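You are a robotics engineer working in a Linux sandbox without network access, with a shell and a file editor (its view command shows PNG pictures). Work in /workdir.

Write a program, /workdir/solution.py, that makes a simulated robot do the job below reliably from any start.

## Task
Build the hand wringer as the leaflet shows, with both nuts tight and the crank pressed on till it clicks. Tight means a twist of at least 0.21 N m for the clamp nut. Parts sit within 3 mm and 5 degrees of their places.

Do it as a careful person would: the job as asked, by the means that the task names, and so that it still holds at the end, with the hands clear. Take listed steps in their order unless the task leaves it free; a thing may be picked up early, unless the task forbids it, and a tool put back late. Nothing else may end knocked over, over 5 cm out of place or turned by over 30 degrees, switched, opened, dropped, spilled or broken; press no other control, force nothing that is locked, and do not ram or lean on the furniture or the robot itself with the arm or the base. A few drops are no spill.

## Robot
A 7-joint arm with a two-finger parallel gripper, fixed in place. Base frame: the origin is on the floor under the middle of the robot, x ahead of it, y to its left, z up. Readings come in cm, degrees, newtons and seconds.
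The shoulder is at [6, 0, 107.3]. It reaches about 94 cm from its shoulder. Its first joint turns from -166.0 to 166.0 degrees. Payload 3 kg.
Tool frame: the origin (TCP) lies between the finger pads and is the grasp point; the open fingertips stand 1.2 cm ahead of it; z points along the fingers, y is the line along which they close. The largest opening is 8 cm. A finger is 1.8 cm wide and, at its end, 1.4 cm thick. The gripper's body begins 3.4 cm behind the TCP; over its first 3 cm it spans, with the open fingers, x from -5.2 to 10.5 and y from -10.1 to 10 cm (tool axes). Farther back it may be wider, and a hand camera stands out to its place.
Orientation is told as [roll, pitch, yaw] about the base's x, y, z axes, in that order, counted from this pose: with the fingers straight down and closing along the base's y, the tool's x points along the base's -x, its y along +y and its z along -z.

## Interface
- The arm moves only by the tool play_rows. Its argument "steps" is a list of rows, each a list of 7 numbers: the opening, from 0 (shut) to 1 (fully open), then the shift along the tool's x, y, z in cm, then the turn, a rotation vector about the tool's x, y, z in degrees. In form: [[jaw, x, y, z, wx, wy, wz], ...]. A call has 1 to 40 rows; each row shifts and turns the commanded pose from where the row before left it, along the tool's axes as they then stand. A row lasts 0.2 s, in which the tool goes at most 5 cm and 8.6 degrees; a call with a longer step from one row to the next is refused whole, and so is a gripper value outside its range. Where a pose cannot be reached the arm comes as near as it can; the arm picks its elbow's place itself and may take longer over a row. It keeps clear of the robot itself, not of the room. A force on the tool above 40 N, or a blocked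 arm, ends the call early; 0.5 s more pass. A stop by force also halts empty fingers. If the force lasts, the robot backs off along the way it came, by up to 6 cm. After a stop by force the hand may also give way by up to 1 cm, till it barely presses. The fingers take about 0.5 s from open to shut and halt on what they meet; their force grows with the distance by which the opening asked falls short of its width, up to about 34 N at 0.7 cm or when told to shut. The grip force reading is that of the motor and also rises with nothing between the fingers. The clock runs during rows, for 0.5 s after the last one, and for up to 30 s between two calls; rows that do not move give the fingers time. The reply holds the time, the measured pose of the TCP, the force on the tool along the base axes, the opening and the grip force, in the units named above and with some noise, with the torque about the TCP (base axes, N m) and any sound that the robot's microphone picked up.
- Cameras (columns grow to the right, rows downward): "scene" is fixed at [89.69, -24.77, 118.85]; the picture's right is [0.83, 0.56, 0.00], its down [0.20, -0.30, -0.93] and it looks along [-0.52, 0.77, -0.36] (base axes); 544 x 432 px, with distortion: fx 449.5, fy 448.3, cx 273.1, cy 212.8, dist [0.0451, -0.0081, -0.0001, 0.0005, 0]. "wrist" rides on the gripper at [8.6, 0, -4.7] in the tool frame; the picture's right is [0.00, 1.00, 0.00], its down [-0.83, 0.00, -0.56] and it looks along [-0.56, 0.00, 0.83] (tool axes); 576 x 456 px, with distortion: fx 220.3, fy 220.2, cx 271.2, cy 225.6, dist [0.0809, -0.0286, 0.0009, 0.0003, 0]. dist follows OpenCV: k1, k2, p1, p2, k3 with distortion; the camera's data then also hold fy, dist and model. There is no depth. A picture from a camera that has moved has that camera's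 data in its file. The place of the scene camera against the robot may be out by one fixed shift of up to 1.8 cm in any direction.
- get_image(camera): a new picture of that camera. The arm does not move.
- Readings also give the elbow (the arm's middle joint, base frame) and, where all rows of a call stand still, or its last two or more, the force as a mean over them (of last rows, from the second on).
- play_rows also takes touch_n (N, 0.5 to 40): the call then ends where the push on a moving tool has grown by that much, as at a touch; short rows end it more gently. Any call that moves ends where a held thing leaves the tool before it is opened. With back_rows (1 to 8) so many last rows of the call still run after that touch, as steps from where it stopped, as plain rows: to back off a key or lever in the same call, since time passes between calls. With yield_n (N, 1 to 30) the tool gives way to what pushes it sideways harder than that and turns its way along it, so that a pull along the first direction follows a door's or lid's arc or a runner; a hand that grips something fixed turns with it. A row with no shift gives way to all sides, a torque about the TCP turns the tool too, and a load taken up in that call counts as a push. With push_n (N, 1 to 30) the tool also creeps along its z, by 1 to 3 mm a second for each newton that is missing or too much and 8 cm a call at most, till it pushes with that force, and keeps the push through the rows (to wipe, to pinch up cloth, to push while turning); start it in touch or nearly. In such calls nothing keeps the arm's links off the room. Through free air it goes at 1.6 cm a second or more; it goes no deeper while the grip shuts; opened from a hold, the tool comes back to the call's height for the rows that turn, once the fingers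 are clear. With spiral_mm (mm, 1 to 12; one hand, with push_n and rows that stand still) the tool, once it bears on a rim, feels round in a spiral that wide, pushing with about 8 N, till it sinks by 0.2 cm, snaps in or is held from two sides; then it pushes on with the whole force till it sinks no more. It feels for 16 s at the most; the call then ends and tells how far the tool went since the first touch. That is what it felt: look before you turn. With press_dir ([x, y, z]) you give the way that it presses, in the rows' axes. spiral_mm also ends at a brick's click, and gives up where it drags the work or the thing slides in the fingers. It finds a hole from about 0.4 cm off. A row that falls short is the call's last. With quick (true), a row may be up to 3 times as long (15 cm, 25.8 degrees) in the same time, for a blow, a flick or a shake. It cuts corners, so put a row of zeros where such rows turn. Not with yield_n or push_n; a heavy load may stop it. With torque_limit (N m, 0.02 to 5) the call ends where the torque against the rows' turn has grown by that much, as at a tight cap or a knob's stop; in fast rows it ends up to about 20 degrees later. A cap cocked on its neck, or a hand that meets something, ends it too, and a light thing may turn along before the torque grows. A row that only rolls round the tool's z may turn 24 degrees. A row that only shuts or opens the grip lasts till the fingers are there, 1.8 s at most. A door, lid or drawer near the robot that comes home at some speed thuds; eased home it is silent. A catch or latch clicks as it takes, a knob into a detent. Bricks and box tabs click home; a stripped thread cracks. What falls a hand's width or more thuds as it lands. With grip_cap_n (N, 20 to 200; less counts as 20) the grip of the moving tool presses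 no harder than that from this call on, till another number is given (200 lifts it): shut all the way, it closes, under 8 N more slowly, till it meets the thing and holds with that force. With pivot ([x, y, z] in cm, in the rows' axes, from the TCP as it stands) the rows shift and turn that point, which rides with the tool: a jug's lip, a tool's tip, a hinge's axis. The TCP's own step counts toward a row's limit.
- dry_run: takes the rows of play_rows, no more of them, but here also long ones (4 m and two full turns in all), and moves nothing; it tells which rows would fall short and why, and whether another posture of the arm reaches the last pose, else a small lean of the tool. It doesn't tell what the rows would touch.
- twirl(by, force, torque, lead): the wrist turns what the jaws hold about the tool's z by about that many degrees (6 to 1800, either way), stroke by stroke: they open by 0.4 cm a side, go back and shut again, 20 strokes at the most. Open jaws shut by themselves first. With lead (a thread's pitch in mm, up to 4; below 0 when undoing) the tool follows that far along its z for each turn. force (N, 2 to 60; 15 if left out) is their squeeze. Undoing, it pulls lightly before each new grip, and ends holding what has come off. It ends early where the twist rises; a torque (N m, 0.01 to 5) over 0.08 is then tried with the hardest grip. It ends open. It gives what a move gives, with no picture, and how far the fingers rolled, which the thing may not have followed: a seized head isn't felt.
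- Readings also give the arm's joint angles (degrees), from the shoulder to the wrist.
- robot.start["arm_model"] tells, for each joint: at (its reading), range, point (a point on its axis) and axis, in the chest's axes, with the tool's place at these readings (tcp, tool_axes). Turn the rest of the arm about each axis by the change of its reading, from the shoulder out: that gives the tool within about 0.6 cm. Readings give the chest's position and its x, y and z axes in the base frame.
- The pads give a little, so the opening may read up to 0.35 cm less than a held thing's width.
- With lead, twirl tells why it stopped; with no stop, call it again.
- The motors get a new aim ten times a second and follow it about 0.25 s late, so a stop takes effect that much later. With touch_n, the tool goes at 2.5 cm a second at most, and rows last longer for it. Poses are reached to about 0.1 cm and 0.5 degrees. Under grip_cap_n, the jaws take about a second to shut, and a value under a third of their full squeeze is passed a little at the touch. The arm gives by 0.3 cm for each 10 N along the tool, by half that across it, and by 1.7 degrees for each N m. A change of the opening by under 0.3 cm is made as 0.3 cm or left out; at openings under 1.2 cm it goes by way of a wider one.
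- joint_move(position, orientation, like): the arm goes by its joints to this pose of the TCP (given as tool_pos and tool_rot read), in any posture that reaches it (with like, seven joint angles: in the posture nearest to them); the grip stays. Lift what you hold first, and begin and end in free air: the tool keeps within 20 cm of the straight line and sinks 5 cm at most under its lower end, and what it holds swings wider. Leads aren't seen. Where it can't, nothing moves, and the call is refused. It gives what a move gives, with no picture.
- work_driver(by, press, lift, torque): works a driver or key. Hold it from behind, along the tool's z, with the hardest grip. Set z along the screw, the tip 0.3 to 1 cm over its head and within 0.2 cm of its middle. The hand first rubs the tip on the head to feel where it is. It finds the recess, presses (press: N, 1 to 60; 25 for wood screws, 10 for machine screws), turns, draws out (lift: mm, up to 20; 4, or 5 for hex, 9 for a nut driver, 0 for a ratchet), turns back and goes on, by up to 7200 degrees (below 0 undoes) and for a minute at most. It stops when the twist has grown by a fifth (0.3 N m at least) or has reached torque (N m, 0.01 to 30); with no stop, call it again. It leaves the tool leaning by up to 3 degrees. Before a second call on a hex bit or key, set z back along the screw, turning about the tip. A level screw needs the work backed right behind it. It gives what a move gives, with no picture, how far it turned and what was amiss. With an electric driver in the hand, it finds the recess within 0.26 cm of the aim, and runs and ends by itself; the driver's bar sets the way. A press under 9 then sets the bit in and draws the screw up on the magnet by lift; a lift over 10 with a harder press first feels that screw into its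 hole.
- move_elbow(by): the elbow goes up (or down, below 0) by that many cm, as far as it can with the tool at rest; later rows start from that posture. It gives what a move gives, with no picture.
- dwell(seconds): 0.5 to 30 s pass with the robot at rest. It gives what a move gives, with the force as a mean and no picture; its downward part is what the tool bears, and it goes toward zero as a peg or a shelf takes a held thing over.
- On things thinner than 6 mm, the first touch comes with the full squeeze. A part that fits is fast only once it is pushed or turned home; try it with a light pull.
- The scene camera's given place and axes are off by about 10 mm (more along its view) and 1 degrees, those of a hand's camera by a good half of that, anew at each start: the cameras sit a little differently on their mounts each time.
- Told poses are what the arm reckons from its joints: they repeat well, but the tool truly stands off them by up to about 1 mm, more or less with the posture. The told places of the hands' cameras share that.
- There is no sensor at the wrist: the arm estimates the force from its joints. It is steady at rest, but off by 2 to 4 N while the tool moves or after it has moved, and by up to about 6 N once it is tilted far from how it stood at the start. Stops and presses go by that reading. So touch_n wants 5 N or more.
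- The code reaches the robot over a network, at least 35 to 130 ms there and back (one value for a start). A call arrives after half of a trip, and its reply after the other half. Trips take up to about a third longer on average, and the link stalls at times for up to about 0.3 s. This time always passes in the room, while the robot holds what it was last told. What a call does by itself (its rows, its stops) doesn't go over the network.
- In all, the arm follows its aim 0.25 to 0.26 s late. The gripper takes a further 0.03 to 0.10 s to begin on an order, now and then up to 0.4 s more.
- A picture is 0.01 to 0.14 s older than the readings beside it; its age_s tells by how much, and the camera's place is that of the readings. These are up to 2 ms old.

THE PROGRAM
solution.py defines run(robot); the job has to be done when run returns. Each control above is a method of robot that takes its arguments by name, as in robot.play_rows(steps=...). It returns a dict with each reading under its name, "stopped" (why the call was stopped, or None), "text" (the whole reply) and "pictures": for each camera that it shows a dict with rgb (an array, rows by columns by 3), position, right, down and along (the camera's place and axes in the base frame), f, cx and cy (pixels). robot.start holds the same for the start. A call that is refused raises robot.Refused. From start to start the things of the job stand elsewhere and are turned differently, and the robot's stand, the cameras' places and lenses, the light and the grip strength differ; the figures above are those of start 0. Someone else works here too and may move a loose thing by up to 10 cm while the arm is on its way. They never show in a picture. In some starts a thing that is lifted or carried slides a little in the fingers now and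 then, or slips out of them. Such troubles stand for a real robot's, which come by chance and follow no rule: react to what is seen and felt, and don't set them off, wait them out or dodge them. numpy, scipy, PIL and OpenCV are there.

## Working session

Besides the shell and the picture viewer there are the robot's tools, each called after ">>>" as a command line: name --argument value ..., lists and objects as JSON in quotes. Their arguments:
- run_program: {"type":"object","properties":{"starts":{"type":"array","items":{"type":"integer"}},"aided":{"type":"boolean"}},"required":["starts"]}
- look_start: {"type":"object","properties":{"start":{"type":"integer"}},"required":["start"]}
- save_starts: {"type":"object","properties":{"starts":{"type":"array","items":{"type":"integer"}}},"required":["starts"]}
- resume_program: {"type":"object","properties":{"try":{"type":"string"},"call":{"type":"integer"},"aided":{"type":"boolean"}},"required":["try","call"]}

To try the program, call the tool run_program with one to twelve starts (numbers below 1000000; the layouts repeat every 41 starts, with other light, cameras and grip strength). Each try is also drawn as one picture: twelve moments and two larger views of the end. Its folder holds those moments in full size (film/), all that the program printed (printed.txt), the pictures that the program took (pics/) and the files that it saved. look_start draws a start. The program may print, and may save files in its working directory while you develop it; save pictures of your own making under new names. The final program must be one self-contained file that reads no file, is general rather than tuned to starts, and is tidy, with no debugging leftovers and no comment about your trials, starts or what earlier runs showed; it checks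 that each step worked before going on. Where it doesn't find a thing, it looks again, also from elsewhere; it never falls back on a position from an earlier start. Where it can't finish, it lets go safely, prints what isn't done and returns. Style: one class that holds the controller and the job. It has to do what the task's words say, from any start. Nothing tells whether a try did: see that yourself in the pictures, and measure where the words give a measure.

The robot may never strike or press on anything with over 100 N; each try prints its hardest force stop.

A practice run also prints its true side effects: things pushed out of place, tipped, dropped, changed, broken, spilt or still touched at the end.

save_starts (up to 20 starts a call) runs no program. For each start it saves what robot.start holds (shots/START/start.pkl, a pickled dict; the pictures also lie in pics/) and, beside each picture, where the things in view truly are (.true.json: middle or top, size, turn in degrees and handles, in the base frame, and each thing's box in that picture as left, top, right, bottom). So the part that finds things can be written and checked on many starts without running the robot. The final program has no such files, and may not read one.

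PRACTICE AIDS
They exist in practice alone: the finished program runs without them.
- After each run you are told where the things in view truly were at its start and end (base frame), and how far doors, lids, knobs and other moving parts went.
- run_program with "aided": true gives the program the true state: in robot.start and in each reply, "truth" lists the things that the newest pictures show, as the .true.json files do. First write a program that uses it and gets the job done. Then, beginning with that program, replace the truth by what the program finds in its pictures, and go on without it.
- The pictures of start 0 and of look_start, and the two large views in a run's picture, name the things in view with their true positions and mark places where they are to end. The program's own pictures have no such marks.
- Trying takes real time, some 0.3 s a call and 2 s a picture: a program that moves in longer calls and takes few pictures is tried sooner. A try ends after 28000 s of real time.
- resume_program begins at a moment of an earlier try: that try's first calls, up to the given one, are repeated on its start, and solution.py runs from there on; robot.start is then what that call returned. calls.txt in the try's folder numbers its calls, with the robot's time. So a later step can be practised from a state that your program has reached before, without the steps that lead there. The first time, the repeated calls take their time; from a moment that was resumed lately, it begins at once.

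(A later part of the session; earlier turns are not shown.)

```bash
cd /workdir; cat src/p2_pictures.py src/p3_arm.py
```

```text
# ---------------------------------------------------------------- pictures

def through_lens(view, xy):
    k1, k2, p1, p2, k3 = view.dist
    x, y = xy[..., 0], xy[..., 1]
    r = x * x + y * y
    gain = 1 + r * (k1 + r * (k2 + r * k3))
    return np.stack([x * gain + 2 * p1 * x * y + p2 * (r + 2 * x * x),
                     y * gain + p1 * (r + 2 * y * y) + 2 * p2 * x * y], -1)


def project(view, points, camera=None):
    camera = view.pose if camera is None else camera
    q = (np.asarray(points, float) - camera[:3, 3]) @ camera[:3, :3]
    xy = q[..., :2] / np.maximum(q[..., 2:], 1e-3)
    outside = (xy ** 2).sum(-1, keepdims=True) > 2.6
    return np.where(outside, 9 * unit(xy), through_lens(view, xy)) * view.focal + view.centre


def rays_at(view, pixels):
    seen = (np.asarray(pixels, float) - view.centre) / view.focal
    xy = seen.copy()
    for _ in range(7):
        xy = np.clip(xy + seen - through_lens(view, xy), -1.4, 1.4)
    return unit(np.concatenate([xy, np.ones_like(xy[..., :1])], -1) @ view.pose[:3, :3].T)


def on_level(view, pixels, height):
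    """Where the pixels' rays meet the level plane at that height."""
    rays, eye = rays_at(view, pixels), view.pose[:3, 3]
    return eye + rays * (height - eye[2]) / np.minimum(rays[..., 2:], -1e-3)


def in_picture(view, pixels, margin=5):
    size = np.array(view.rgb.shape[1::-1])
    return ((pixels > margin) & (pixels < size - 1 - margin)).all(-1)


def sample(image, pixels):
    """The image's values at fractional pixels; 0 outside it."""
    flat = np.clip(pixels.reshape(-1, 2), -9, 9999).astype(np.float32)
    grid = np.vstack([flat, np.zeros((-len(flat) % 512 or 512, 2), np.float32)]).reshape(-1, 512, 2)
    values = cv2.remap(image, grid, None, cv2.INTER_LINEAR)
    return values.reshape(-1, *image.shape[2:])[:len(flat)].reshape(pixels.shape[:-1] + image.shape[2:])


def ramp(x, zero, one):
    return np.clip((x - zero) / (one - zero), 0, 1)


def tones(rgb):
    """Logarithms of red over green, of green over blue and of the brightness."""
    r, g, b = np.moveaxis(cv2.GaussianBlur(rgb, (0, 0), 0.7) + 6, -1, 0)
    return np.dstack([np.log(r / g), np.log(g / b), np.log((r + g + b) / 3)])


def likeness(view, paint):
    """How much each pixel looks like the paint, from 0 to 1; tones count from the table's."""
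    if paint not in view.masks:
        rg, gb, light = np.moveaxis(tones(view.rgb) - view.table, -1, 0)
        if paint == "green":
            mask = ramp(rg, -0.14, -0.32) * ramp(gb, -0.3, -0.18)
        elif paint == "red":
            mask = ramp(rg - 0.5 * gb, 0.3, 0.6)
        elif paint == "blue":
            mask = ramp(gb, -0.22, -0.4) * ramp(rg, -0.12, -0.25)
        elif paint == "bronze":
            mask = ramp(gb + 0.5 * rg + 0.12 * np.minimum(light, 0), 0.12, 0.36) * ramp(rg - gb, 0.3, 0.1)
        elif paint in ("black", "pad"):
            mask = ramp(light, -0.5, -0.85) * ramp(np.abs(rg + 0.05), 0.25, 0.15) * ramp(np.abs(gb + 0.12), 0.32, 0.2)
        view.masks[paint] = mask.astype(np.float32)
    return view.masks[paint]


def visible_outline(view, solids, others, paints):
    """Outline points of the solids that nothing hides, their pixels, normals and paints."""
    eye = view.pose[:3, 3]
    points, tangents, owners = [], [], []
    for i, s in enumerate(solids):
        if s.paint in paints:
            p, t = outline(s, eye, 3 * np.linalg.norm(s.pose[:3, 3] - eye) / view.focal[0])
            shown = in_picture(view, project(view, p), 7)
            points.append(p[shown]), tangents.append(t[shown]), owners.append(np.full(shown.sum(), i))
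    points, tangents, owners = np.vstack(points), np.vstack(tangents), np.concatenate(owners)
    pixels = project(view, points)
    normals = unit(project(view, points + 0.01 * tangents) - pixels)[:, ::-1] * (1, -1)
    middles = np.array([s.pose[:3, 3] for s in solids])[owners]
    outward = pixels - project(view, points + 0.02 * (middles - points))
    normals *= np.sign((outward * normals).sum(1))[:, None]
    everything = list(solids) + list(others)
    names = np.array([s.paint for s in everything] + [""])
    probes = np.vstack([pixels + step * normals for step in (-1.5, 1.0, 2.5)])
    first, reach = (a.reshape(3, -1) for a in cast(everything, eye, rays_at(view, probes)))
    behind = reach[1:] > np.linalg.norm(points - eye, axis=1) - 0.3
    free = (first[0] == owners) & (behind & (names[first[1:]] != names[owners])).all(0)
    return points[free], pixels[free], normals[free], names[owners[free]]


def find_edges(view, paint, pixels, normals, reach):
    """Where the paint ends along each normal, to a fraction of a pixel, and whether it does."""
    steps = np.arange(-reach - 3, reach + 3.01, 0.5)
    line = pixels[:, None] + steps[None, :, None] * normals[:, None]
    band = np.stack([line + k * (normals[:, ::-1] * (1, -1))[:, None] for k in (-1, 0, 1)])
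    alike, colours = sample(likeness(view, paint), band).mean(0), sample(view.rgb, band).mean(0)
    k, rows = np.arange(6, len(steps) - 6), np.arange(len(pixels))
    drop = sum(alike[:, k - d] - alike[:, k + d] for d in (2, 3, 4)) / 3
    best = (drop * (1 - 0.3 * (steps[k] / reach) ** 2)).argmax(1)
    found, at = drop[rows, best] > 0.45, k[best]
    for _ in range(2):
        window = colours[rows[:, None], at[:, None] + np.arange(-4, 5)]
        change = window[:, 0] - window[:, -1]
        contrast = (change ** 2).sum(1) + 1e-6
        share = np.clip(((window - window[:, -1:]) * change[:, None]).sum(2) / contrast[:, None], 0, 1)
        offset = steps[at] - 2.25 + share.sum(1) / 2
        at = np.clip(np.rint((offset - steps[0]) * 2).astype(int), 4, len(steps) - 5)
    edges = pixels + offset[:, None] * normals
    return edges, found & (contrast > 15 ** 2) & in_picture(view, edges, 3)


def match_outline(view, solids, others, paints, reach):
    """Model points, their edges in the picture with normals, and how many were looked for."""
    points, pixels, normals, names = visible_outline(view, solids, others, paints)
    found = np.zeros(len(points), bool)
    for paint in set(names):
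        m = names == paint
        pixels[m], found[m] = find_edges(view, paint, pixels[m], normals[m], reach)
    return points[found], pixels[found], normals[found], len(points)


def solve(misfit, start, sigma, scale):
    """Robust least squares on pixel errors, with parameters that lie about `sigma` from zero."""
    x, sigma = np.array(start, float), np.asarray(sigma, float)
    for _ in range(2):
        error = misfit(x)
        slopes = np.stack([(misfit(x + 1e-3 * e) - error) / 1e-3 for e in np.eye(len(x))], 1)
        change = np.zeros(len(x))
        for width in scale * np.array([3, 2, 1.3, 1, 1]):
            weights = 1 / (1 + ((error + slopes @ change) / width) ** 2) / (2 * scale) ** 2
            normal = slopes.T @ (slopes * weights[:, None]) + np.diag(sigma ** -2)
            change = -np.linalg.solve(normal, slopes.T @ (error * weights) + x / sigma ** 2)
        x += change
    return x



class WringerJob:
    """The controller and the job. A step that does not work out raises RuntimeError."""

    def __init__(self, robot):
        self.robot = robot
        self.arm = robot.start["arm_model"]
        self.chest = np.array(robot.start["chest position"], float)
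        self.shoulder = self.chest + self.arm["point"][0]
        self.jaw = 8.0
        self.mount = np.eye(4)
        self.table, self.table_tone = TABLE, None
        self.frame, self.things = None, []
        self.held, self.in_hand = None, None
        self.cloud, self.ground = np.zeros((0, 3)), None
        self.sync(robot.start)

    # ------------------------------------------------------------ the arm's geometry

    def forward(self, joints):
        """The tool's pose, and a point and the axis of each joint, at these joint angles."""
        T, points, axes = pose(self.chest), [], []
        for q, at, point, axis in zip(joints, self.arm["at"], self.arm["point"], unit(np.array(self.arm["axis"]))):
            points.append(apply(T, point)), axes.append(T[:3, :3] @ axis)
            R = turn(axis * (q - at))
            T = T @ pose(point - R @ point, R)
        return T @ pose(self.arm["tcp"], np.array(self.arm["tool_axes"]).T), np.array(points), np.array(axes)

    def follow(self, joints, T, margin=4, elbow_fixed=False):
        """The joint angles that the arm takes from `joints` to reach T, or None near its limits."""
        q = np.array(joints, float)
        for _ in range(25):
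            tool, points, axes = self.forward(q)
            error = np.r_[T[:3, 3] - tool[:3, 3], 0.4 * turn_of(T @ inverse(tool))]
            if np.linalg.norm(error) < 0.05:
                low, high = np.array(self.arm["range"]).T
                return q if (q > low + margin).all() and (q < high - margin).all() and q[3] > 33 + margin else None
            slopes = np.vstack([np.radians(np.cross(axes, tool[:3, 3] - points)).T, 0.4 * axes.T])
            slopes[:, 2] *= not elbow_fixed
            change = np.linalg.solve(slopes.T @ slopes + 1e-4 * np.eye(7), slopes.T @ error)
            q += change * min(1, 25 / np.abs(change).max())
        return None

    def posture(self, T, elbow=0):
        """Joint angles with the elbow on top, swung by about that angle, that reach T well, or None."""
        c = self.polar(T)
        if np.linalg.norm(apply(T, (0, 0, -20.7)) - self.shoulder) > 81:
            return None
        return self.follow([c[0] - 0.7 * elbow, c[1] - 35, elbow, 170 - 1.1 * c[1], 0, 60, -c[5]], T, 8, True)

    def polar(self, T):
        """A pose as bearing from the shoulder, radius, height, lean (two angles) and twist."""
        way = T[:3, 3] - self.shoulder
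        R = turn((0, 0, -bearing(way))) @ T[:3, :3] @ DOWN
        tilt = unit(np.cross((0, 0, 1), R[:, 2])) * np.degrees(np.arccos(np.clip(R[2, 2], -1, 1)))
        twist = wrap(turn_of(turn(-tilt) @ R)[2], -135)
        return np.array([bearing(way), np.hypot(way[0], way[1]), T[2, 3], tilt[0], tilt[1], twist])

    def swing(self, start, goal):
        """Poses from start to goal round the shoulder, the wrist turning the way that it can."""
        a, b = self.polar(start), self.polar(goal)
        n = 2 + int(max(apart(start, goal)[0] / 2.5, np.abs(b - a)[3:].max() / 8))
        return [shift(*self.shoulder[:2]) @ spin(z=c[0])
                @ pose((c[1], 0, c[2]), turn((c[3], c[4], 0)) @ turn((0, 0, c[5])) @ DOWN)
                for c in np.linspace(a, b, n)]

    def raised(self, T, height, inward):
        rise = max(0, height - T[2, 3])
        return shift(*(rise * inward * unit(self.shoulder[:2] - T[:2, 3])), rise) @ T

    # ------------------------------------------------------------ keeping clear

    def map_room(self, without=None):
        """Notes where everything stands, for the checks that follow."""
        things = [t for t in self.things if t is not without and t is not self.held]
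        self.cloud = np.vstack([np.zeros((0, 3))] + [apply(t.pose, SKINS[t.name]) for t in things])

    def gap(self, solids):
        """The least room, beyond their margins, between the solids and the table or anything on it."""
        middles = np.array([s.pose[:3, 3] for s in solids])
        squares = (self.cloud ** 2).sum(1) - 2 * middles @ self.cloud.T + (middles ** 2).sum(1)[:, None]
        least = 3.0
        for s, square in zip(solids, squares):
            near = self.cloud[square < (np.linalg.norm(s.half) + least + 1) ** 2]
            room = depth_outside(s, near).min(initial=lowest(s) - self.table)
            least = min(least, room - MARGINS.get(s.paint, 0))
        return least

    def arm_gap(self, joints, jaw, loaded=False):
        tool, points, axes = self.forward(joints)
        solids = placed(tool, PALM + fingers(jaw))
        for axis, link in ((axes[4], FOREARM), (axes[6], WRIST)):
            solids += placed(pose(points[5], np.c_[np.cross(axes[5], axis), axes[5], axis]), link)
        if loaded and self.held:
            solids += placed(tool @ self.in_hand, SHAPES[self.held.name])
        return self.gap(solids)

    def trace(self, joints, path, jaw, spare=0.0):
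        """The joint angles at the path's end, or None if the arm can't follow it and keep clear.

        With `spare`, what is held counts too, and that much more room is kept away from the ends."""
        marks = np.r_[0, np.cumsum([max(d, a / 6) for d, a in map(apart, path, path[1:])])]
        for T, mark in zip(path[1:], marks[1:]):
            joints = self.follow(joints, T)
            wanted = min(spare, 0.15 * mark - 0.3, 0.15 * (marks[-1] - mark)) - 0.08
            if joints is None or self.arm_gap(joints, jaw, spare > 0) < wanted:
                return None
        return joints

    # ------------------------------------------------------------ moving

    def read(self, reply):
        axes = Rotation.from_euler("xyz", reply["tool_rot"], degrees=True).as_matrix() @ DOWN
        self.reply, self.tool, self.width = reply, pose(reply["tool_pos"], axes), reply["width"]
        self.joints = np.array(reply["joint angles"], float)

    def sync(self, reply):
        """Reads a reply after which the arm aims at where it stands."""
        self.read(reply)
        self.aim = self.tool

    def play(self, poses, **options):
        """Runs one row per pose; tells why the arm stopped early, or None."""
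        for i in range(0, len(poses), 40):
            rows = []
            for T in poses[i:i + 40]:
                step, self.aim = inverse(self.aim) @ T, T
                rows.append([float(v) for v in (self.jaw / 8, *step[:3, 3], *turn_of(step))])
            self.read(self.robot.play_rows(steps=rows, **options))
            distance, angle = apart(self.aim, self.tool)
            stopped = self.reply["stopped"] or (distance > 1.5 and "the arm fell short") or None
            strayed = stopped or distance > 0.4 or angle > 1.5 or set(options) - {"touch_n"}
            self.aim = self.tool if strayed else blend(self.aim, self.tool, 0.15)
            if stopped:
                return stopped
        return None

    @staticmethod
    def paced(path, speed):
        """Rows' poses along a path of close poses: at most `speed` cm a row, easing in and out."""
        marks = np.r_[0, np.cumsum([max(d / speed, a / min(8, 4 * speed), 1e-6)
                                    for d, a in map(apart, path, path[1:])])]
        if marks[-1] < 1e-3:
            return []
        n = int(np.ceil(marks[-1])) + (2 if marks[-1] > 1.5 and speed > 0.5 else 0)
        weights = np.minimum(1, np.minimum(np.arange(n) + 0.5, n - 0.5 - np.arange(n)) / (2 if speed > 0.5 else 0.5))
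        at = np.interp(np.cumsum(weights) / weights.sum() * marks[-1], marks, np.arange(len(path)))
        index = np.minimum(at.astype(int), len(path) - 2)
        return [blend(path[i], path[i + 1], a - i) for i, a in zip(index, at)]

    def line(self, goal, speed=1.5):
        """Goes straight through free air."""
        stopped = self.play(self.paced([self.aim, goal], speed))
        if stopped:
            raise RuntimeError(stopped)

    def feel(self, goal, speed=0.3, force=6):
        """Goes straight and slowly; tells whether it touched something on the way."""
        stopped = self.play(self.paced([self.aim, goal], speed), touch_n=force)
        if stopped and "as much as was asked" not in stopped:
            raise RuntimeError(stopped)
        return bool(stopped)

    def set_jaw(self, opening):
        self.jaw = float(np.clip(opening, 0, 8))
        self.play([self.aim] * 3)

    def travel(self, goal, like=None, then=None):
        """Goes to the goal by the lowest clear way, in a posture that can go straight on to `then`."""
        like = self.posture(goal) if like is None else like
        jaw = self.width if self.held else max(self.jaw, self.width)
        self.map_room()

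        def serves(joints):
            return joints is not None and (then is None or self.trace(
                joints, straight(goal, then), self.width if self.held else self.jaw) is not None)

        def go(legs):
            stopped = self.play([T for leg in legs for T in self.paced(leg, 2.0 if leg is legs[-1] else 3.2)])
            if stopped:
                raise RuntimeError(stopped)

        low = max(self.aim[2, 3], goal[2, 3])
        for height, inward in product(np.arange(low, max(low + 1, self.table + 42), 4), INWARD):
            a, b = self.raised(self.aim, height, inward), self.raised(goal, height, inward)
            legs = [straight(self.aim, a), self.swing(a, b), straight(b, goal)]
            end = self.trace(self.joints, sum(legs, []), jaw, 2.0)
            if end is not None and like is not None and abs(end[2] - like[2]) > 35 and not self.held:
                break
            if serves(end):
                return go(legs)
        for height, inward in product((38, 44), INWARD) if like is not None else ():
            a, b = self.raised(self.aim, self.table + height, inward), self.raised(goal, self.table + height, inward)
            start = self.trace(self.joints, straight(self.aim, a), jaw, 1.0)
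            end = self.trace(like, straight(goal, b), jaw, 1.0)
            if start is None or end is None:
                continue
            if min(self.arm_gap(q, jaw, True) for q in np.linspace(start, end, 20)) > 2.9:
                go([straight(self.aim, a)])
                angles = Rotation.from_matrix(b[:3, :3] @ DOWN).as_euler("xyz", degrees=True)
                self.sync(self.robot.joint_move(position=b[:3, 3].tolist(), orientation=angles.tolist(),
                                                like=end.tolist()))
                if serves(self.trace(self.joints, straight(self.aim, goal), jaw, 1.0)):
                    return go([straight(self.aim, goal)])
        raise RuntimeError("no clear way")
```

```bash
cd /workdir; cat src/p4_seeing.py src/p5_grasps.py
```

```text
    # ------------------------------------------------------------ seeing

    def view_of(self, picture, wrist):
        axes = Rotation.from_matrix(np.c_[picture["right"], picture["down"], picture["along"]])
        told = pose(picture["position"], axes.as_matrix())
        view = SimpleNamespace(
            rgb=picture["rgb"].astype(np.float32), told=told, pose=told, masks={}, hand=[], wrist=wrist,
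            focal=np.array([picture["f"], picture.get("fy", picture["f"])]),
            centre=np.array([picture["cx"], picture["cy"]]),
            dist=np.array(picture.get("dist", np.zeros(5)), float), table=self.table_tone)
        if wrist:
            view.tool, view.width, view.pose = told @ inverse(CAMERA), self.width, told @ self.mount
            view.hand = placed(view.tool, fingers(self.width) + PALM[:1])
        if not wrist or view.table is None:
            view.table = np.float32([0.06, 0.15, np.percentile(tones(view.rgb)[..., 2], 60)])
        return view

    def look(self, camera="wrist"):
        return self.view_of(self.robot.get_image(camera=camera)["pictures"][camera], camera == "wrist")

    def sight(self, target, heading, dip, distance):
        """The tool's pose from which the hand camera looks at the target."""
        camera = spin(z=heading) @ spin(y=dip) @ pose((-distance, 0, 0), [[0, 0, 1], [1, 0, 0], [0, 1, 0]])
        return pose(target) @ camera @ inverse(CAMERA)

    def look_from_above(self, target, heading, dip, distance):
        """A picture from high up, as nearly from there as the arm reaches."""
        out = bearing(target - self.shoulder)
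        for share in np.linspace(0, 1, 8):
            way = heading + share * wrap(out - heading)
            T = self.sight(target, way, dip - 30 * share, distance + 16 * share)
            T[2, 3] = max(T[2, 3], self.table + 30)
            if self.posture(T) is not None:
                self.travel(T)
                return self.look()
        return None

    def fit(self, solids, T, views, sigma, reaches, others=(), paints=None):
        """Moves the model's pose T till its outline lies on the pictures' edges.

        Gives the pose and the share of the visible outline that then fits."""
        paints = paints or {s.paint for s in solids} - {"steel"}
        x = np.zeros(6)
        for reach in reaches:
            now, seen = T @ nudge(x), []
            for view in views:
                points, *rest = match_outline(view, placed(now, solids), [*others, *view.hand], paints, reach)
                seen.append((view, apply(inverse(now), points), *rest))

            def misfit(six):
                moved = T @ nudge(six)
                return np.concatenate([((project(view, apply(moved, points)) - edges) * normals).sum(1)
                                       for view, points, edges, normals, _ in seen])

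            x = solve(misfit, x, sigma, max(0.35, reach / 6))
        return T @ nudge(x), (np.abs(misfit(x)) < 1).sum() / (sum(s[-1] for s in seen) + 5)

    def spot_frame(self, view):
        """The frame's rough pose from the green in one picture, and how well that fits."""
        green = likeness(view, "green")
        marks = [(k * CHEEK, y, z) for k in SIDES for y in (-2.1, 2.1) for z in np.arange(3, 17, 1.5)]
        marks += [(x, y, 1) for x in np.arange(-12, 13, 2.0) for y in (-4.8, 4.8)]
        marks = np.array(marks)
        count, labels, stats, _ = cv2.connectedComponentsWithStats((green > 0.5).astype(np.uint8))
        best, best_score = None, 0
        for label in 1 + np.argsort(-stats[1:, cv2.CC_STAT_AREA])[:4]:
            if stats[label, cv2.CC_STAT_AREA] < 150:
                break
            pixels = np.argwhere(labels == label)[::5, ::-1]
            guess = np.r_[np.median(on_level(view, pixels, self.table + 4), 0)[:2], 0]
            if not 20 < np.linalg.norm(guess[:2] - self.shoulder[:2]) < 110:
                continue
            for blur, span, gap, fan, angle in ((4, 16, 2, 90, 10), (2, 3, 0.75, 10, 2.5)):
                soft = cv2.GaussianBlur(green, (0, 0), blur)
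                ticks = np.arange(-span, span + 0.1, gap)
                spots = np.array([(guess[0] + x, guess[1] + y, self.table) for x in ticks for y in ticks])
                yaws = guess[2] + np.arange(-fan, fan, angle)
                scores = np.array([np.sqrt(sample(soft, project(view, spots[:, None] + apply(spin(z=yaw), marks))))
                                   .mean(1) for yaw in yaws])
                i, j = np.unravel_index(scores.argmax(), scores.shape)
                guess = np.r_[spots[j, :2], yaws[i]]
            if scores.max() > best_score:
                away = bearing(guess[:2] - self.shoulder[:2])
                yaw = away + wrap(2 * (guess[2] + 90 - away)) / 2 - 90
                best, best_score = shift(guess[0], guess[1], self.table) @ spin(z=yaw), scores.max()
        return best, best_score

    def find_frame(self):
        """Finds the frame with the hand camera; the scene camera tells where to look first."""
        self.line(self.raised(self.aim, self.table + 36, 0), 3)
        guess, score = self.spot_frame(self.view_of(self.robot.start["pictures"]["scene"], False))
        targets = [guess[:3, 3]] if score > 0.6 else []
        targets += [apply(shift(*self.shoulder[:2], self.table) @ spin(z=a), (60, 0, 0))
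                    for a in (0, 40, 80, 120, -40, -80, -120)]
        for target in targets:
            for _ in range(2):
                view = self.look_from_above(target, bearing(target - self.shoulder), 68, 44)
                guess, score = self.spot_frame(view) if view else (None, 0)
                if score < 0.5:
                    break
                guess, quality = self.fit(SHAPES["frame"], guess, [view], (3, 3, 1, 1, 1, 8), (10, 6, 4, 2))
                if quality > 0.5:
                    self.frame = guess
                    ring = [(x, y, 0) for x in np.arange(-30, 31, 1.5) for y in np.arange(-18, 16, 1.5)]
                    pixels = project(view, apply(guess, ring))
                    seen = sample(tones(view.rgb), pixels[in_picture(view, pixels)])
                    self.table_tone = view.table = np.median(seen[seen[:, 2] > np.median(seen[:, 2]) - 0.15], 0)
                    view.masks.clear()
                    return view
                target = guess[:3, 3]
        raise RuntimeError("the frame was not found")

    def calibrate(self, views):
        """Finds the frame's pose and how the hand camera really sits, from views all round."""
        start, x = self.frame, np.zeros(12)
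        start = shift(*start[:2, 3], self.table) @ spin(z=bearing(start[:3, 0]))
        for reach in (12, 8, 5, 3, 2, 2):
            seen = []
            for view in views:
                view.pose = view.told @ nudge(x[6:])
                now = start @ nudge(x[:6])
                points, *rest = match_outline(view, placed(now, SHAPES["frame"]), view.hand, {"green"}, reach)
                seen.append((view, apply(inverse(now), points), *rest))

            def misfit(z):
                frame, mount = start @ nudge(z[:6]), nudge(z[6:])
                return np.concatenate([
                    ((project(view, apply(frame, points), view.told @ mount) - edges) * normals).sum(1)
                    for view, points, edges, normals, _ in seen])

            x = solve(misfit, x, (3, 3, 0.3, 0.01, 0.01, 5, 0.6, 0.6, 0.6, 1, 1, 1), max(0.35, reach / 6))
        self.frame, self.mount = start @ nudge(x[:6]), nudge(x[6:])
        self.table = self.frame[2, 3]
        for view in views:
            view.pose = view.told @ self.mount
        return (np.abs(misfit(x)) < 1).sum() / sum(s[-1] for s in seen)

    def survey_views(self):
        rear = bearing(self.frame[:3, 1])
        plan = (((-3, 0, 6), -65, 62, 32), ((-32, -2, 0), -15, 75, 40), ((0, 6, 4), 0, 85, 33),
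                ((22, -4, 0), 10, 75, 38), ((3, 0, 6), 75, 62, 32))
        views = [self.look_from_above(apply(self.frame, spot), rear + heading, dip, distance)
                 for spot, heading, dip, distance in plan]
        return [view for view in views if view]


    # ------------------------------------------------------------ choosing grips

    def grips(self, part):
        """Ways to take the part where it lies, the plainest first."""
        kind, found = KINDS[part.name], []
        stances = [part.pose @ twin for twin in kind.twins]
        upmost = max(stance[2, 2] for stance in stances)
        for stance, pinch, sign in product(stances, kind.pinches, SIDES):
            closing = sign * stance[:3, pinch.axis]
            if abs(closing[2]) > 0.2 or stance[2, 2] < upmost - 0.6 or (sign < 0 and kind.twins is ROUND):
                continue
            across = unit(np.cross(closing, (0, 0, -1)))
            upright = pose(apply(stance, pinch.point), np.c_[across, closing, np.cross(across, closing)])
            for tilt in range(-49, 50, 7):
                tool = upright @ spin(y=tilt) @ shift(z=-pinch.back)
                tips = min(map(lowest, placed(tool, fingers(pinch.width + 2))))
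                tool = shift(z=max(0, self.table + 0.22 - tips)) @ tool
                cost = abs(tilt) / 7 + abs(pinch.point[0]) / 3 + abs(self.polar(tool)[5] - 45) / 200
                found.append(SimpleNamespace(tool=tool, in_hand=inverse(tool) @ stance, width=pinch.width, cost=cost))
        return sorted(found, key=lambda grip: grip.cost)

    def reach(self, T, jaw, lead_in):
        """A posture from which the tool goes straight to T, clear of everything, from `lead_in` off.

        Gives its joint angles and a cost for a swung elbow and tight room, or None."""
        if self.gap(placed(T, PALM + fingers(jaw))) < 0:
            return None
        before = shift(*lead_in) @ T
        for elbow in (0, 30, -30, 60, -60):
            joints = self.posture(T, elbow)
            if joints is not None and self.arm_gap(joints, jaw) >= 0:
                joints = self.trace(joints, straight(T, before), jaw)
                ways_out = (straight(before, self.raised(before, self.table + 38, inward)) for inward in INWARD)
                if joints is not None and any(self.trace(joints, way, jaw, 1.0) is not None for way in ways_out):
                    return joints, abs(elbow) / 20 + 2 * max(0, 1 - self.gap(placed(T, PALM)))
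        return None

    def plan_pick(self, part, put):
        """The best grip for which `put` finds a way to set the part down, or None."""
        best, reached = None, {}
        for grip in self.grips(part):
            if best and grip.cost > best.total - best.put.cost - 0.5:
                break
            key = grip.tool.round(2).tobytes()
            if key not in reached:
                self.map_room()
                ways = ((grip.width + more, self.reach(grip.tool, grip.width + more, HOVER)) for more in (2, 1.3, 0.7))
                reached[key] = next(((jaw, *way) for jaw, way in ways if way), None)
            if reached[key]:
                self.map_room(without=part)
                grip.jaw, grip.joints, cost = reached[key]
                grip.put = put(grip)
                if grip.put:
                    grip.total = grip.cost + cost + grip.put.cost + (grip.width + 2 - grip.jaw) / 2
                    best = grip if not best or grip.total < best.total else best
        return best

    def release_pose(self, name, seat, in_hand, width):
        """The tool's pose at which it lets the part go: at the seat, or as deep in the slot as it gets."""
        tool = seat @ inverse(in_hand)
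        if tool[2, 2] > -np.cos(np.radians(KINDS[name].lean)):
            return None
        engaged = {"bronze block": 17.0, "pressure block": 16.8, "spring": 16.6}.get(name)
        top = engaged + self.table - seat[2, 3] if engaged else 0
        best = None
        for rise in np.linspace(top, 0, 1 + int(top / 0.1)):
            if self.gap(placed(shift(z=rise) @ tool, PALM + fingers(width + 0.8))) < 0:
                break
            best = shift(z=rise) @ tool
        return best

    def plan_seating(self, name, seat, in_hand, width):
        """How to bring the part, held like this, to its seat; None if that can't be done."""
        turns = {"nut": [spin(z=a) for a in range(0, 360, 30)],
                 "crank": [spin(x=a) for a in (0, 180)]}.get(name, SAME)
        seats = sorted((seat @ way for way in turns), key=lambda T: abs(self.polar(T @ inverse(in_hand))[5] - 20))
        for seat in seats:
            release = self.release_pose(name, seat, in_hand, width)
            if release is not None:
                bottom = min(map(lowest, placed(release @ in_hand, SHAPES[name])))
                lead_in = 4 * seat[:3, 0] if name == "crank" else (0, 0, self.table + STUD_TOP + 0.7 - bottom)
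                reached = self.reach(release, width + 0.8, lead_in)
                if reached:
                    cost = reached[1] + lean(release) / 10 + abs(self.polar(release)[5] - 20) / 100
                    return SimpleNamespace(goal=seat, release=release, before=shift(*lead_in) @ release,
                                           joints=reached[0], cost=cost)
        return None

    def open_spots(self, part):
        """Places on the table with room all round, within the ground that the kit covered."""
        self.map_room(without=part)
        size = np.linalg.norm(SKINS[part.name][:, :2], axis=1).max()
        ticks = np.arange(-44, 45, 2.0)
        spots = apply(self.frame, [(x, y, 0) for x in ticks for y in ticks])[:, :2]
        inside = np.array([cv2.pointPolygonTest(self.ground, tuple(spot), True) for spot in spots])
        spots = spots[inside > min(size, 4) - 2]
        tall = self.cloud[:, 2] > self.table + 5
        high, low = (cKDTree(points[:, :2]).query(spots)[0] for points in (self.cloud[tall], self.cloud))
        way = spots - self.shoulder[:2]
        radius, ahead = np.linalg.norm(way, axis=1), np.linalg.norm(self.frame[:2, 3] - self.shoulder[:2])
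        cost = (np.maximum(0, 14 - high) + 2 * np.maximum(0, size + 5 - low) + np.maximum(0, radius - ahead)
                + np.maximum(0, np.abs(radius - 53) - 11) + 0.03 * np.linalg.norm(spots - part.pose[:2, 3], axis=1))
        chosen = []
        for i in np.argsort(cost):
            if low[i] > min(size, 4) + 1.5 and all(np.linalg.norm(spots[i] - spot) > 5 for spot in chosen):
                chosen.append(spots[i])
        return chosen[:5]

    def plan_setting_down(self, name, spots, stance, in_hand, width):
        """How to set the part down in that stance on one of the spots; None if that can't be done."""
        rear = bearing(self.frame[:3, 1])
        if (stance @ inverse(in_hand))[2, 2] > -np.cos(np.radians(52)):
            return None
        for rank, spot in enumerate(spots):
            for yaw in (0, 180, 30, -30, 210, 150, 60, -60, 90, -90):
                goal = shift(*spot) @ spin(z=rear - 90 + yaw) @ stance
                goal[2, 3] += self.table - min(map(lowest, placed(goal, SHAPES[name])))
                release = goal @ inverse(in_hand)
                free = self.gap(placed(shift(z=1) @ goal, SHAPES[name])) > 0.9
                reached = free and self.reach(shift(z=0.1) @ release, width + 1, HOVER)
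                if reached and reached[1] < 2:
                    return SimpleNamespace(goal=goal, release=release, before=shift(*HOVER) @ release,
                                           joints=reached[0], cost=reached[1] + rank + lean(release) / 20)
        return None

    def plan_move(self, part):
        """A grip with which the part gets to an open spot, as upright as it can be made in one go."""
        spots = self.open_spots(part)
        for stance in (np.eye(4), spin(x=90), spin(x=-90)):
            grip = self.plan_pick(part, lambda g: self.plan_setting_down(part.name, spots, stance, g.in_hand, g.width))
            if grip:
                return grip
        return None

    def seat_of(self, name, side):
        x, y, z = KINDS[name].seat
        return self.frame @ shift(side * x, y, z)
```

```bash
cd /workdir; for f in src/dev.py src/x_lib.py src/x_truth.py src/e_survey.py src/e_3.py src/e_5.py src/e_6.py sv.py show.py plantest.py plandbg.py; do echo "#### $f"; cat $f; done; ls runs
```

```text
#### src/dev.py

import pickle, time
class Logged:
    def __init__(s, robot):
        s._r=robot; s.start=robot.start; s.Refused=robot.Refused; s.pics=[]; s.n=0; s.last=robot.start; s.verbose=False; s.tag=''
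    def __getattr__(s,name):
        f=getattr(s._r,name)
        def call(**kw):
            r=f(**kw); s.n+=1
            if name=='get_image':
                s.pics.append(dict(n=s.n,cam=kw['camera'],pictures=r['pictures'],width=s.last['width'],truth=r.get('truth'),name=s.tag))
            elif 'tool_pos' in r:
                s.last=r
                extra=[l for l in r['text'].split('\n') if not l.startswith(('hardest press','stops so far')) and l.split(':')[0] not in ('clock','tool_pos','tool_rot','ft_force','wrist_torque','width','grip_force','joint angles','elbow','mean force','chest position','chest axes',"joints allow a turn about the tool's z of")]
                if s.verbose or extra:
                    print('  #%d %s'%(s.n,name),{k:(len(v) if k=='steps' else v) for k,v in kw.items()},'t',r['clock'],'p',r['tool_pos'],r['tool_rot'],'F',r['ft_force'],'M',r['wrist_torque'],'w',r['width'],r['grip_force'],'q',[round(q) for q in r['joint angles']],*extra)
            return r
        return call
def six(T): return np.r_[T[:3,3],turn_of(T)].round(3)
np.set_printoptions(suppress=True,linewidth=160)
#### src/x_lib.py

def truth_pose(t):
    c=np.array(t['centre'],float)
    return c,t['yaw']
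def vert(p,yaw):
    return pose(p,turn((0,0,yaw))@DOWN)
def hop(j,goal,h=74+30,speed=1.5,**o):
    up=j.tool.copy(); up[2,3]=max(h,up[2,3])
    j.line(up,3)
    g=goal.copy(); g[2,3]=max(h,g[2,3])
    j.fly(g)
    return j.line(goal,speed,**o)
def best_yaw(j,p,yaw,period=180):
    az=bearing(np.array(p)-j.shoulder)
    return az+wrap((yaw-az-20)*360/period)*period/360+20
def save(r,j,robot,**k):
    pickle.dump(dict(pics=r.pics,start={k:v for k,v in robot.start.items()},frame=j.frame,mount=j.mount,tone=j.table_tone,**k),open('log.pkl','wb'))
#### src/x_truth.py

NAMES={'bronze block':'bronze block','pressure block':'pressure block','pressure spring':'spring','clamp nut':'nut','wringer beam':'beam','wringer crank':'crank','drive roller':'drive roller','top roller':'top roller','roller rest':'rest','wringer leaflet':'leaflet'}
def truth_thing(t,frame):
    n=NAMES[t['name']]; c=np.array(t['centre'],float); T=pose(c)@spin(z=t['yaw'])
    if n=='pressure block': T=T@shift(z=-0.5)
    if n=='leaflet': T=T@shift(0,-9.65,-13.25)
    if n=='rest': T=T@shift(z=-0.7)
    if 'roller' in n:
        T=T@spin(z=90)
        if T[:3,0]@frame[:3,0]<0: T=T@spin(z=180)
        if n=='drive roller': T=T@shift(x=-0.9)
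    if n=='crank': T=T@spin(z=-90)@shift(-3.22,-2.8,0)
    return SimpleNamespace(name=n,pose=T,loose=n in KINDS)
#### src/e_survey.py
def run(robot):
    r=Logged(robot); j=WringerJob(r); t=time.time()
    try:
        v=j.find_frame()
        views=[v]+j.survey_views()
        q=j.calibrate(views); print('frame',six(j.frame),'mount',six(j.mount),'q %.2f'%q,len(views))
    finally:
        pickle.dump(dict(pics=r.pics,start={k:v for k,v in robot.start.items()},frame=j.frame,mount=j.mount,tone=j.table_tone),open('log.pkl','wb'))
#### src/e_3.py
def run(robot):
    r=Logged(robot); j=WringerJob(r); r.verbose=False
    F=shift(60.03,9.99,74)@spin(z=-90); j.frame=F
    def say(t): print(t,'#',r.n,j.reply['tool_pos'],'F',j.reply['ft_force'],'M',j.reply['wrist_torque'],'w',j.width,j.reply['stopped'])
    try:
        for (p,yaw),side in ((((36.4,30.3),-159),-1),(((41.0,-8.3),-14),1)):
            y=best_yaw(j,(*p,74),yaw+90)
            j.jaw=4
            hop(j,vert((*p,74+8),y),speed=2.5)
            j.line(vert((*p,74+2.0),y),1.0)
            j.set_jaw(0,3)
            g=lambda z: vert(apply(F,(side*11,0,z)),0)
            hop(j,g(20))
            j.line(g(16.8),0.4,touch_n=6); say('block')
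            j.set_jaw(3,3)
        for c,z in (((49.38,7.9),8.0),((43.0,8.5),11.8)):
            R=shift(*c,76.7)@spin(z=-95)
            G=shift(x=-1.8)@pose(axes=turn((0,0,180))@DOWN)
            j.jaw=5.6
            hop(j,shift(z=8)@R@G,speed=2.5); j.look()
            j.line(R@G,1.0)
            j.set_jaw(0,3); say('grip'); j.look()
            g=lambda z: F@shift(z=z)@G
            hop(j,g(22)); say('hover'); j.look()
            j.line(g(19),1); j.look()
            j.line(g(z-0.5),0.4,touch_n=6); say('down'); j.look()
            j.set_jaw(5,3); say('open')
        for (p,yaw),side in ((((50.3,26.0),16),-1),(((58.6,-12.8),154),1)):
            y=best_yaw(j,(*p,74),yaw+90)
            j.jaw=4
            hop(j,vert((*p,74+8),y),speed=2.5); j.look()
            j.line(vert((*p,74+1.8),y),1.0)
            j.set_jaw(0,3); say('grip'); j.look()
            g=lambda z: vert(apply(F,(side*11,0,z)),0)
            hop(j,g(20))
            j.line(g(16.7),0.4,touch_n=6); say('block')
            j.set_jaw(3,3); j.look()
        for p,side in (((72.7,17.7),-1),((57.9,-7.4),1)):
            y=0 if side<0 else 90
            j.jaw=3
            hop(j,vert((*p,74+8),y),speed=2.5); j.look()
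            j.line(vert((*p,74+2.0),y),1.0)
            j.set_jaw(0,3); say('grip'); j.look()
            g=lambda z: vert(apply(F,(side*11,0,z)),0)
            hop(j,g(20)); j.look()
            j.line(g(16.7),0.4,touch_n=6); say('spring'); j.look()
            j.set_jaw(3,3); j.look()
        j.line(shift(z=10)@j.aim,2); j.look()
    finally:
        save(r,j,robot)
#### src/e_5.py
def run(robot):
    print(list(robot.start.keys()))
    r=Logged(robot)
    if 'arm_model' not in r.start: r.start=dict(r.start,arm_model=pickle.load(open('/workdir/shots/3/start.pkl','rb'))['arm_model'])
    j=WringerJob(r); r.verbose=False
    F=shift(60.03,9.99,74)@spin(z=-90); j.frame=F
    def say(t): print(t,'#',r.n,j.reply['tool_pos'],j.reply['tool_rot'],'F',j.reply['ft_force'],'M',j.reply['wrist_torque'],'w',j.width,np.round(j.reply['joint angles']))
    def truth(name):
        v=j.look(); print([(t['centre'],t['yaw'],t['tilt']) for t in r.pics[-1]['truth'] if t['name']==name])
    try:
        j.jaw=3
        G=spin(y=20)@vert((0,0,0),0)
        hop(j,shift(72.7,17.7,82)@G,speed=1.5); j.look(); say('above')
        j.line(shift(72.7,17.7,76.1)@G,0.8); say('at')
        j.set_jaw(0,3); say('grip'); j.look()
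        g=lambda z: pose(apply(F,(-11,0,z)))@G
        hop(j,g(20.5)); j.look()
        j.line(g(17.4),0.3,touch_n=10); say('spring'); j.look()
        j.set_jaw(3,3); truth('pressure spring')
        B=shift(45.8,43.9,74)@spin(z=80); G=vert((0,0,1.35),0)
        j.jaw=7
        hop(j,shift(z=8)@B@G,speed=2); j.look()
        j.line(B@G,1); j.set_jaw(0,3); say('grip'); j.look()
        g=lambda z: F@shift(0,1,z)@G
        hop(j,g(21)); say('hover'); truth('wringer beam')
        j.line(g(17.0),0.3,touch_n=10); say('beam'); truth('wringer beam')
        j.set_jaw(6.5,3); truth('wringer beam')
        j.line(shift(z=10)@j.aim,2); j.look(); j.look('scene')
    finally:
        save(r,j,robot)
#### src/e_6.py
def run(robot):
    r=Logged(robot); j=WringerJob(r); Q=[]
    def say(t): print(t,j.reply['clock'],j.reply['tool_pos'],j.reply['tool_rot'],np.round(j.reply['joint angles']),j.reply['elbow'])
    def fly(T):
        P=j.paced(j.swing(j.aim,T),4.5); q0=j.reply['joint angles']; j.play(P); Q.append((q0,P,j.reply['joint angles'])); say('fly')
    def up():
        j.read(r.move_elbow(by=30)); j.aim=j.tool; say('elbow')
    def jm(T,q):
        e=Rotation.from_matrix(T[:3,:3]@DOWN).as_euler('xyz',degrees=True)
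        try: j.read(r.joint_move(position=T[:3,3].tolist(),orientation=e.tolist(),like=[float(a) for a in q])); j.aim=j.tool; say('jm %s'%np.round(q))
        except r.Refused as x: print('refused',x)
    try:
        A=vert((40,-15,110),120); B=shift(45,25,110)@spin(y=-30)@vert((0,0,0),0); C=shift(55,-25,110)@spin(x=-40)@vert((0,0,0),0); D=vert((65,-25,110),-60)
        for T in (A,B,C,D):
            fly(T); up(); print('   ik',np.round(j.posture(T)))
            fly(shift(z=-12)@T); fly(T)
        for T in (A,B,C,D):
            jm(T,j.posture(T))
        q=j.posture(D); q[2]=40; q[0]-=25
        jm(D,q); fly(shift(z=-20)@D); fly(D)
    finally:
        save(r,j,robot,Q=Q)
#### sv.py
from show import *
from core import *
import glob
np.set_printoptions(suppress=True,linewidth=160)
def six(T): return np.r_[T[:3,3],turn_of(T)].round(3)
def merged(L):
    out=[]
    for ts in [L['start'].get('truth') or []]+[l['truth'] or [] for l in L['pics']]:
        for t in ts:
            if not any(o['name']==t['name'] and np.linalg.norm(np.subtract(o['centre'],t['centre']))<1 for o in out): out.append(t)
    return out
def job(L):
    class R: start=L['start']
    j=WringerJob(R); j.mount=L['mount']; j.table_tone=L['tone']; j.frame=L['frame']; j.table=j.frame[2,3]
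    return j
def view(j,l):
    j.width=l['width']; return j.view_of(l['pictures'][l['cam']],l['cam']=='wrist')
def dots(im,v,P,c,z=1):
    for u in project(v,P): cv2.circle(im,tuple(int(x) for x in np.rint((u+.5)*z-.5)),1,c,-1)
#### show.py
import pickle,cv2,numpy as np,sys
def load(run): return pickle.load(open(f'runs/{run}/log.pkl','rb'))
def img(l): return np.ascontiguousarray(l['pictures'][l['cam']]['rgb'][:,:,::-1])
def sheet(ims,cols,out):
    h=max(i.shape[0] for i in ims); w=max(i.shape[1] for i in ims)
    rows=(len(ims)+cols-1)//cols
    S=np.zeros((rows*h,cols*w,3),np.uint8)
    for k,i in enumerate(ims): S[k//cols*h:k//cols*h+i.shape[0],k%cols*w:k%cols*w+i.shape[1]]=i
    cv2.imwrite(out,S)
def crop(im,x0,y0,x1,y1,z): return cv2.resize(im[y0:y1,x0:x1],None,fx=z,fy=z,interpolation=cv2.INTER_CUBIC)
#### plantest.py
from sv import *
import time
exec(open('src/x_truth.py').read())
for run in sys.argv[1:]:
    L=load(run); j=job(L); j.frame[2,3]=74; j.table=74
    j.things=[SimpleNamespace(name='frame',pose=j.frame,loose=False)]+[truth_thing(t,j.frame) for t in merged(L)]
    j.map_room(); j.ground=cv2.convexHull(j.cloud[j.cloud[:,2]<76.5,:2].astype(np.float32))
    out=[]; t0=time.time(); start={id(t):(t.pose,t.loose) for t in j.things}
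    def mv(part):
        g=j.plan_move(part)
        return g and '%.0f/%.0f>%s'%(lean(g.tool),g.joints[2],apply(inverse(j.frame),g.put.goal[:3,3])[:2].round())
    for name,side in STEPS:
        c=[t for t in j.things if t.name==name and t.loose]
        if not c: out.append(name[:4]+':missing'); continue
        part=c[0]; seat=j.seat_of(name,side); t=time.time()
        g=j.plan_pick(part,lambda g:j.plan_seating(name,seat,g.in_hand,g.width))
        xy=apply(inverse(j.frame),part.pose[:3,3])[:2].round()
        if g: out.append('%s:%.0f/%.0f'%(name[:3],lean(g.tool),g.joints[2])); part.pose=g.put.goal
        else:
            m=mv(part); tag='RELOC'
            if not m:
                now={id(t):t.pose for t in j.things}
                for t in j.things:
                    if t.name!='bronze block': t.pose=start[id(t)][0]
                m=mv(part); tag='EARLY'
                for t in j.things: t.pose=now[id(t)]
            out.append('%s:%s%s r%.0f'%(name[:3],tag+m if m else 'FAIL',xy,j.polar(part.pose)[1])); part.pose=seat
        part.loose=False
    print(run,'%.0fs'%(time.time()-t0),' '.join(out),flush=True)
#### plandbg.py
from sv import *
exec(open('src/x_truth.py').read())
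def worst(j,solids):
    b=(9,)
    for i,s in enumerate(solids):
        g=lowest(s)-j.table-MARGINS.get(s.paint,0)
        if g<b[0]: b=(round(float(g),2),i,'table')
        for t in j.things:
            g=depth_outside(s,apply(t.pose,SKINS[t.name])).min()-MARGINS.get(s.paint,0)
            if g<b[0]: b=(round(float(g),2),i,t.name)
    return b
def links(j,q):
    tool,points,axes=j.forward(q); S=[]
    for axis,link in ((axes[4],FOREARM),(axes[6],WRIST)): S+=placed(pose(points[5],np.c_[np.cross(axes[5],axis),axes[5],axis]),link)
    return S
for a in sys.argv[1:]:
    st,name,k=a.split(':'); 
    L=load(glob.glob('runs/0[01]*_start%s'%st)[0][5:] if not glob.glob('runs/009_start'+st) else '009_start'+st); j=job(L); j.frame[2,3]=74; j.table=74
    j.things=[SimpleNamespace(name='frame',pose=j.frame,loose=False)]+[truth_thing(t,j.frame) for t in merged(L)]
    part=[t for t in j.things if t.name.startswith(name) and t.loose][int(k)]
    print(a,six(inverse(j.frame)@part.pose).round(),'r %.1f'%j.polar(part.pose)[1],'leaflet',six(inverse(j.frame)@[t for t in j.things if t.name=='leaflet'][0].pose).round()[[0,1,5]],'shoulder',apply(inverse(j.frame),j.shoulder).round())
    R=[]; j.map_room(); seen=set()
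    for g in j.grips(part):
        key=g.tool.round(1).tobytes()
        if key in seen: continue
        seen.add(key)
        for e in (0,30,-30,60,-60):
            q=j.posture(g.tool,e)
            if q is not None: R.append((j.arm_gap(q,g.width+.7),g,q))
    print('  ik ok',len(R))
    for h,g,q in sorted(R,key=lambda x:-x[0])[:3]:
        print('   w %.1f lean %.0f twist %.0f'%(g.width,lean(g.tool),j.polar(g.tool)[5]),q.round(),worst(j,placed(g.tool,PALM+fingers(g.width+.7))),worst(j,links(j,q)))
002_start1
005_start3
006_start3
007_start3
008_start0
008_start19
008_start3
008_start4
009_start0
009_start1
009_start11
009_start14
009_start16
009_start19
009_start24
009_start3
009_start35
009_start39
009_start4
009_start6
010_start3
011_start3
012_start3
013_start3
014_start3
015_start3
```

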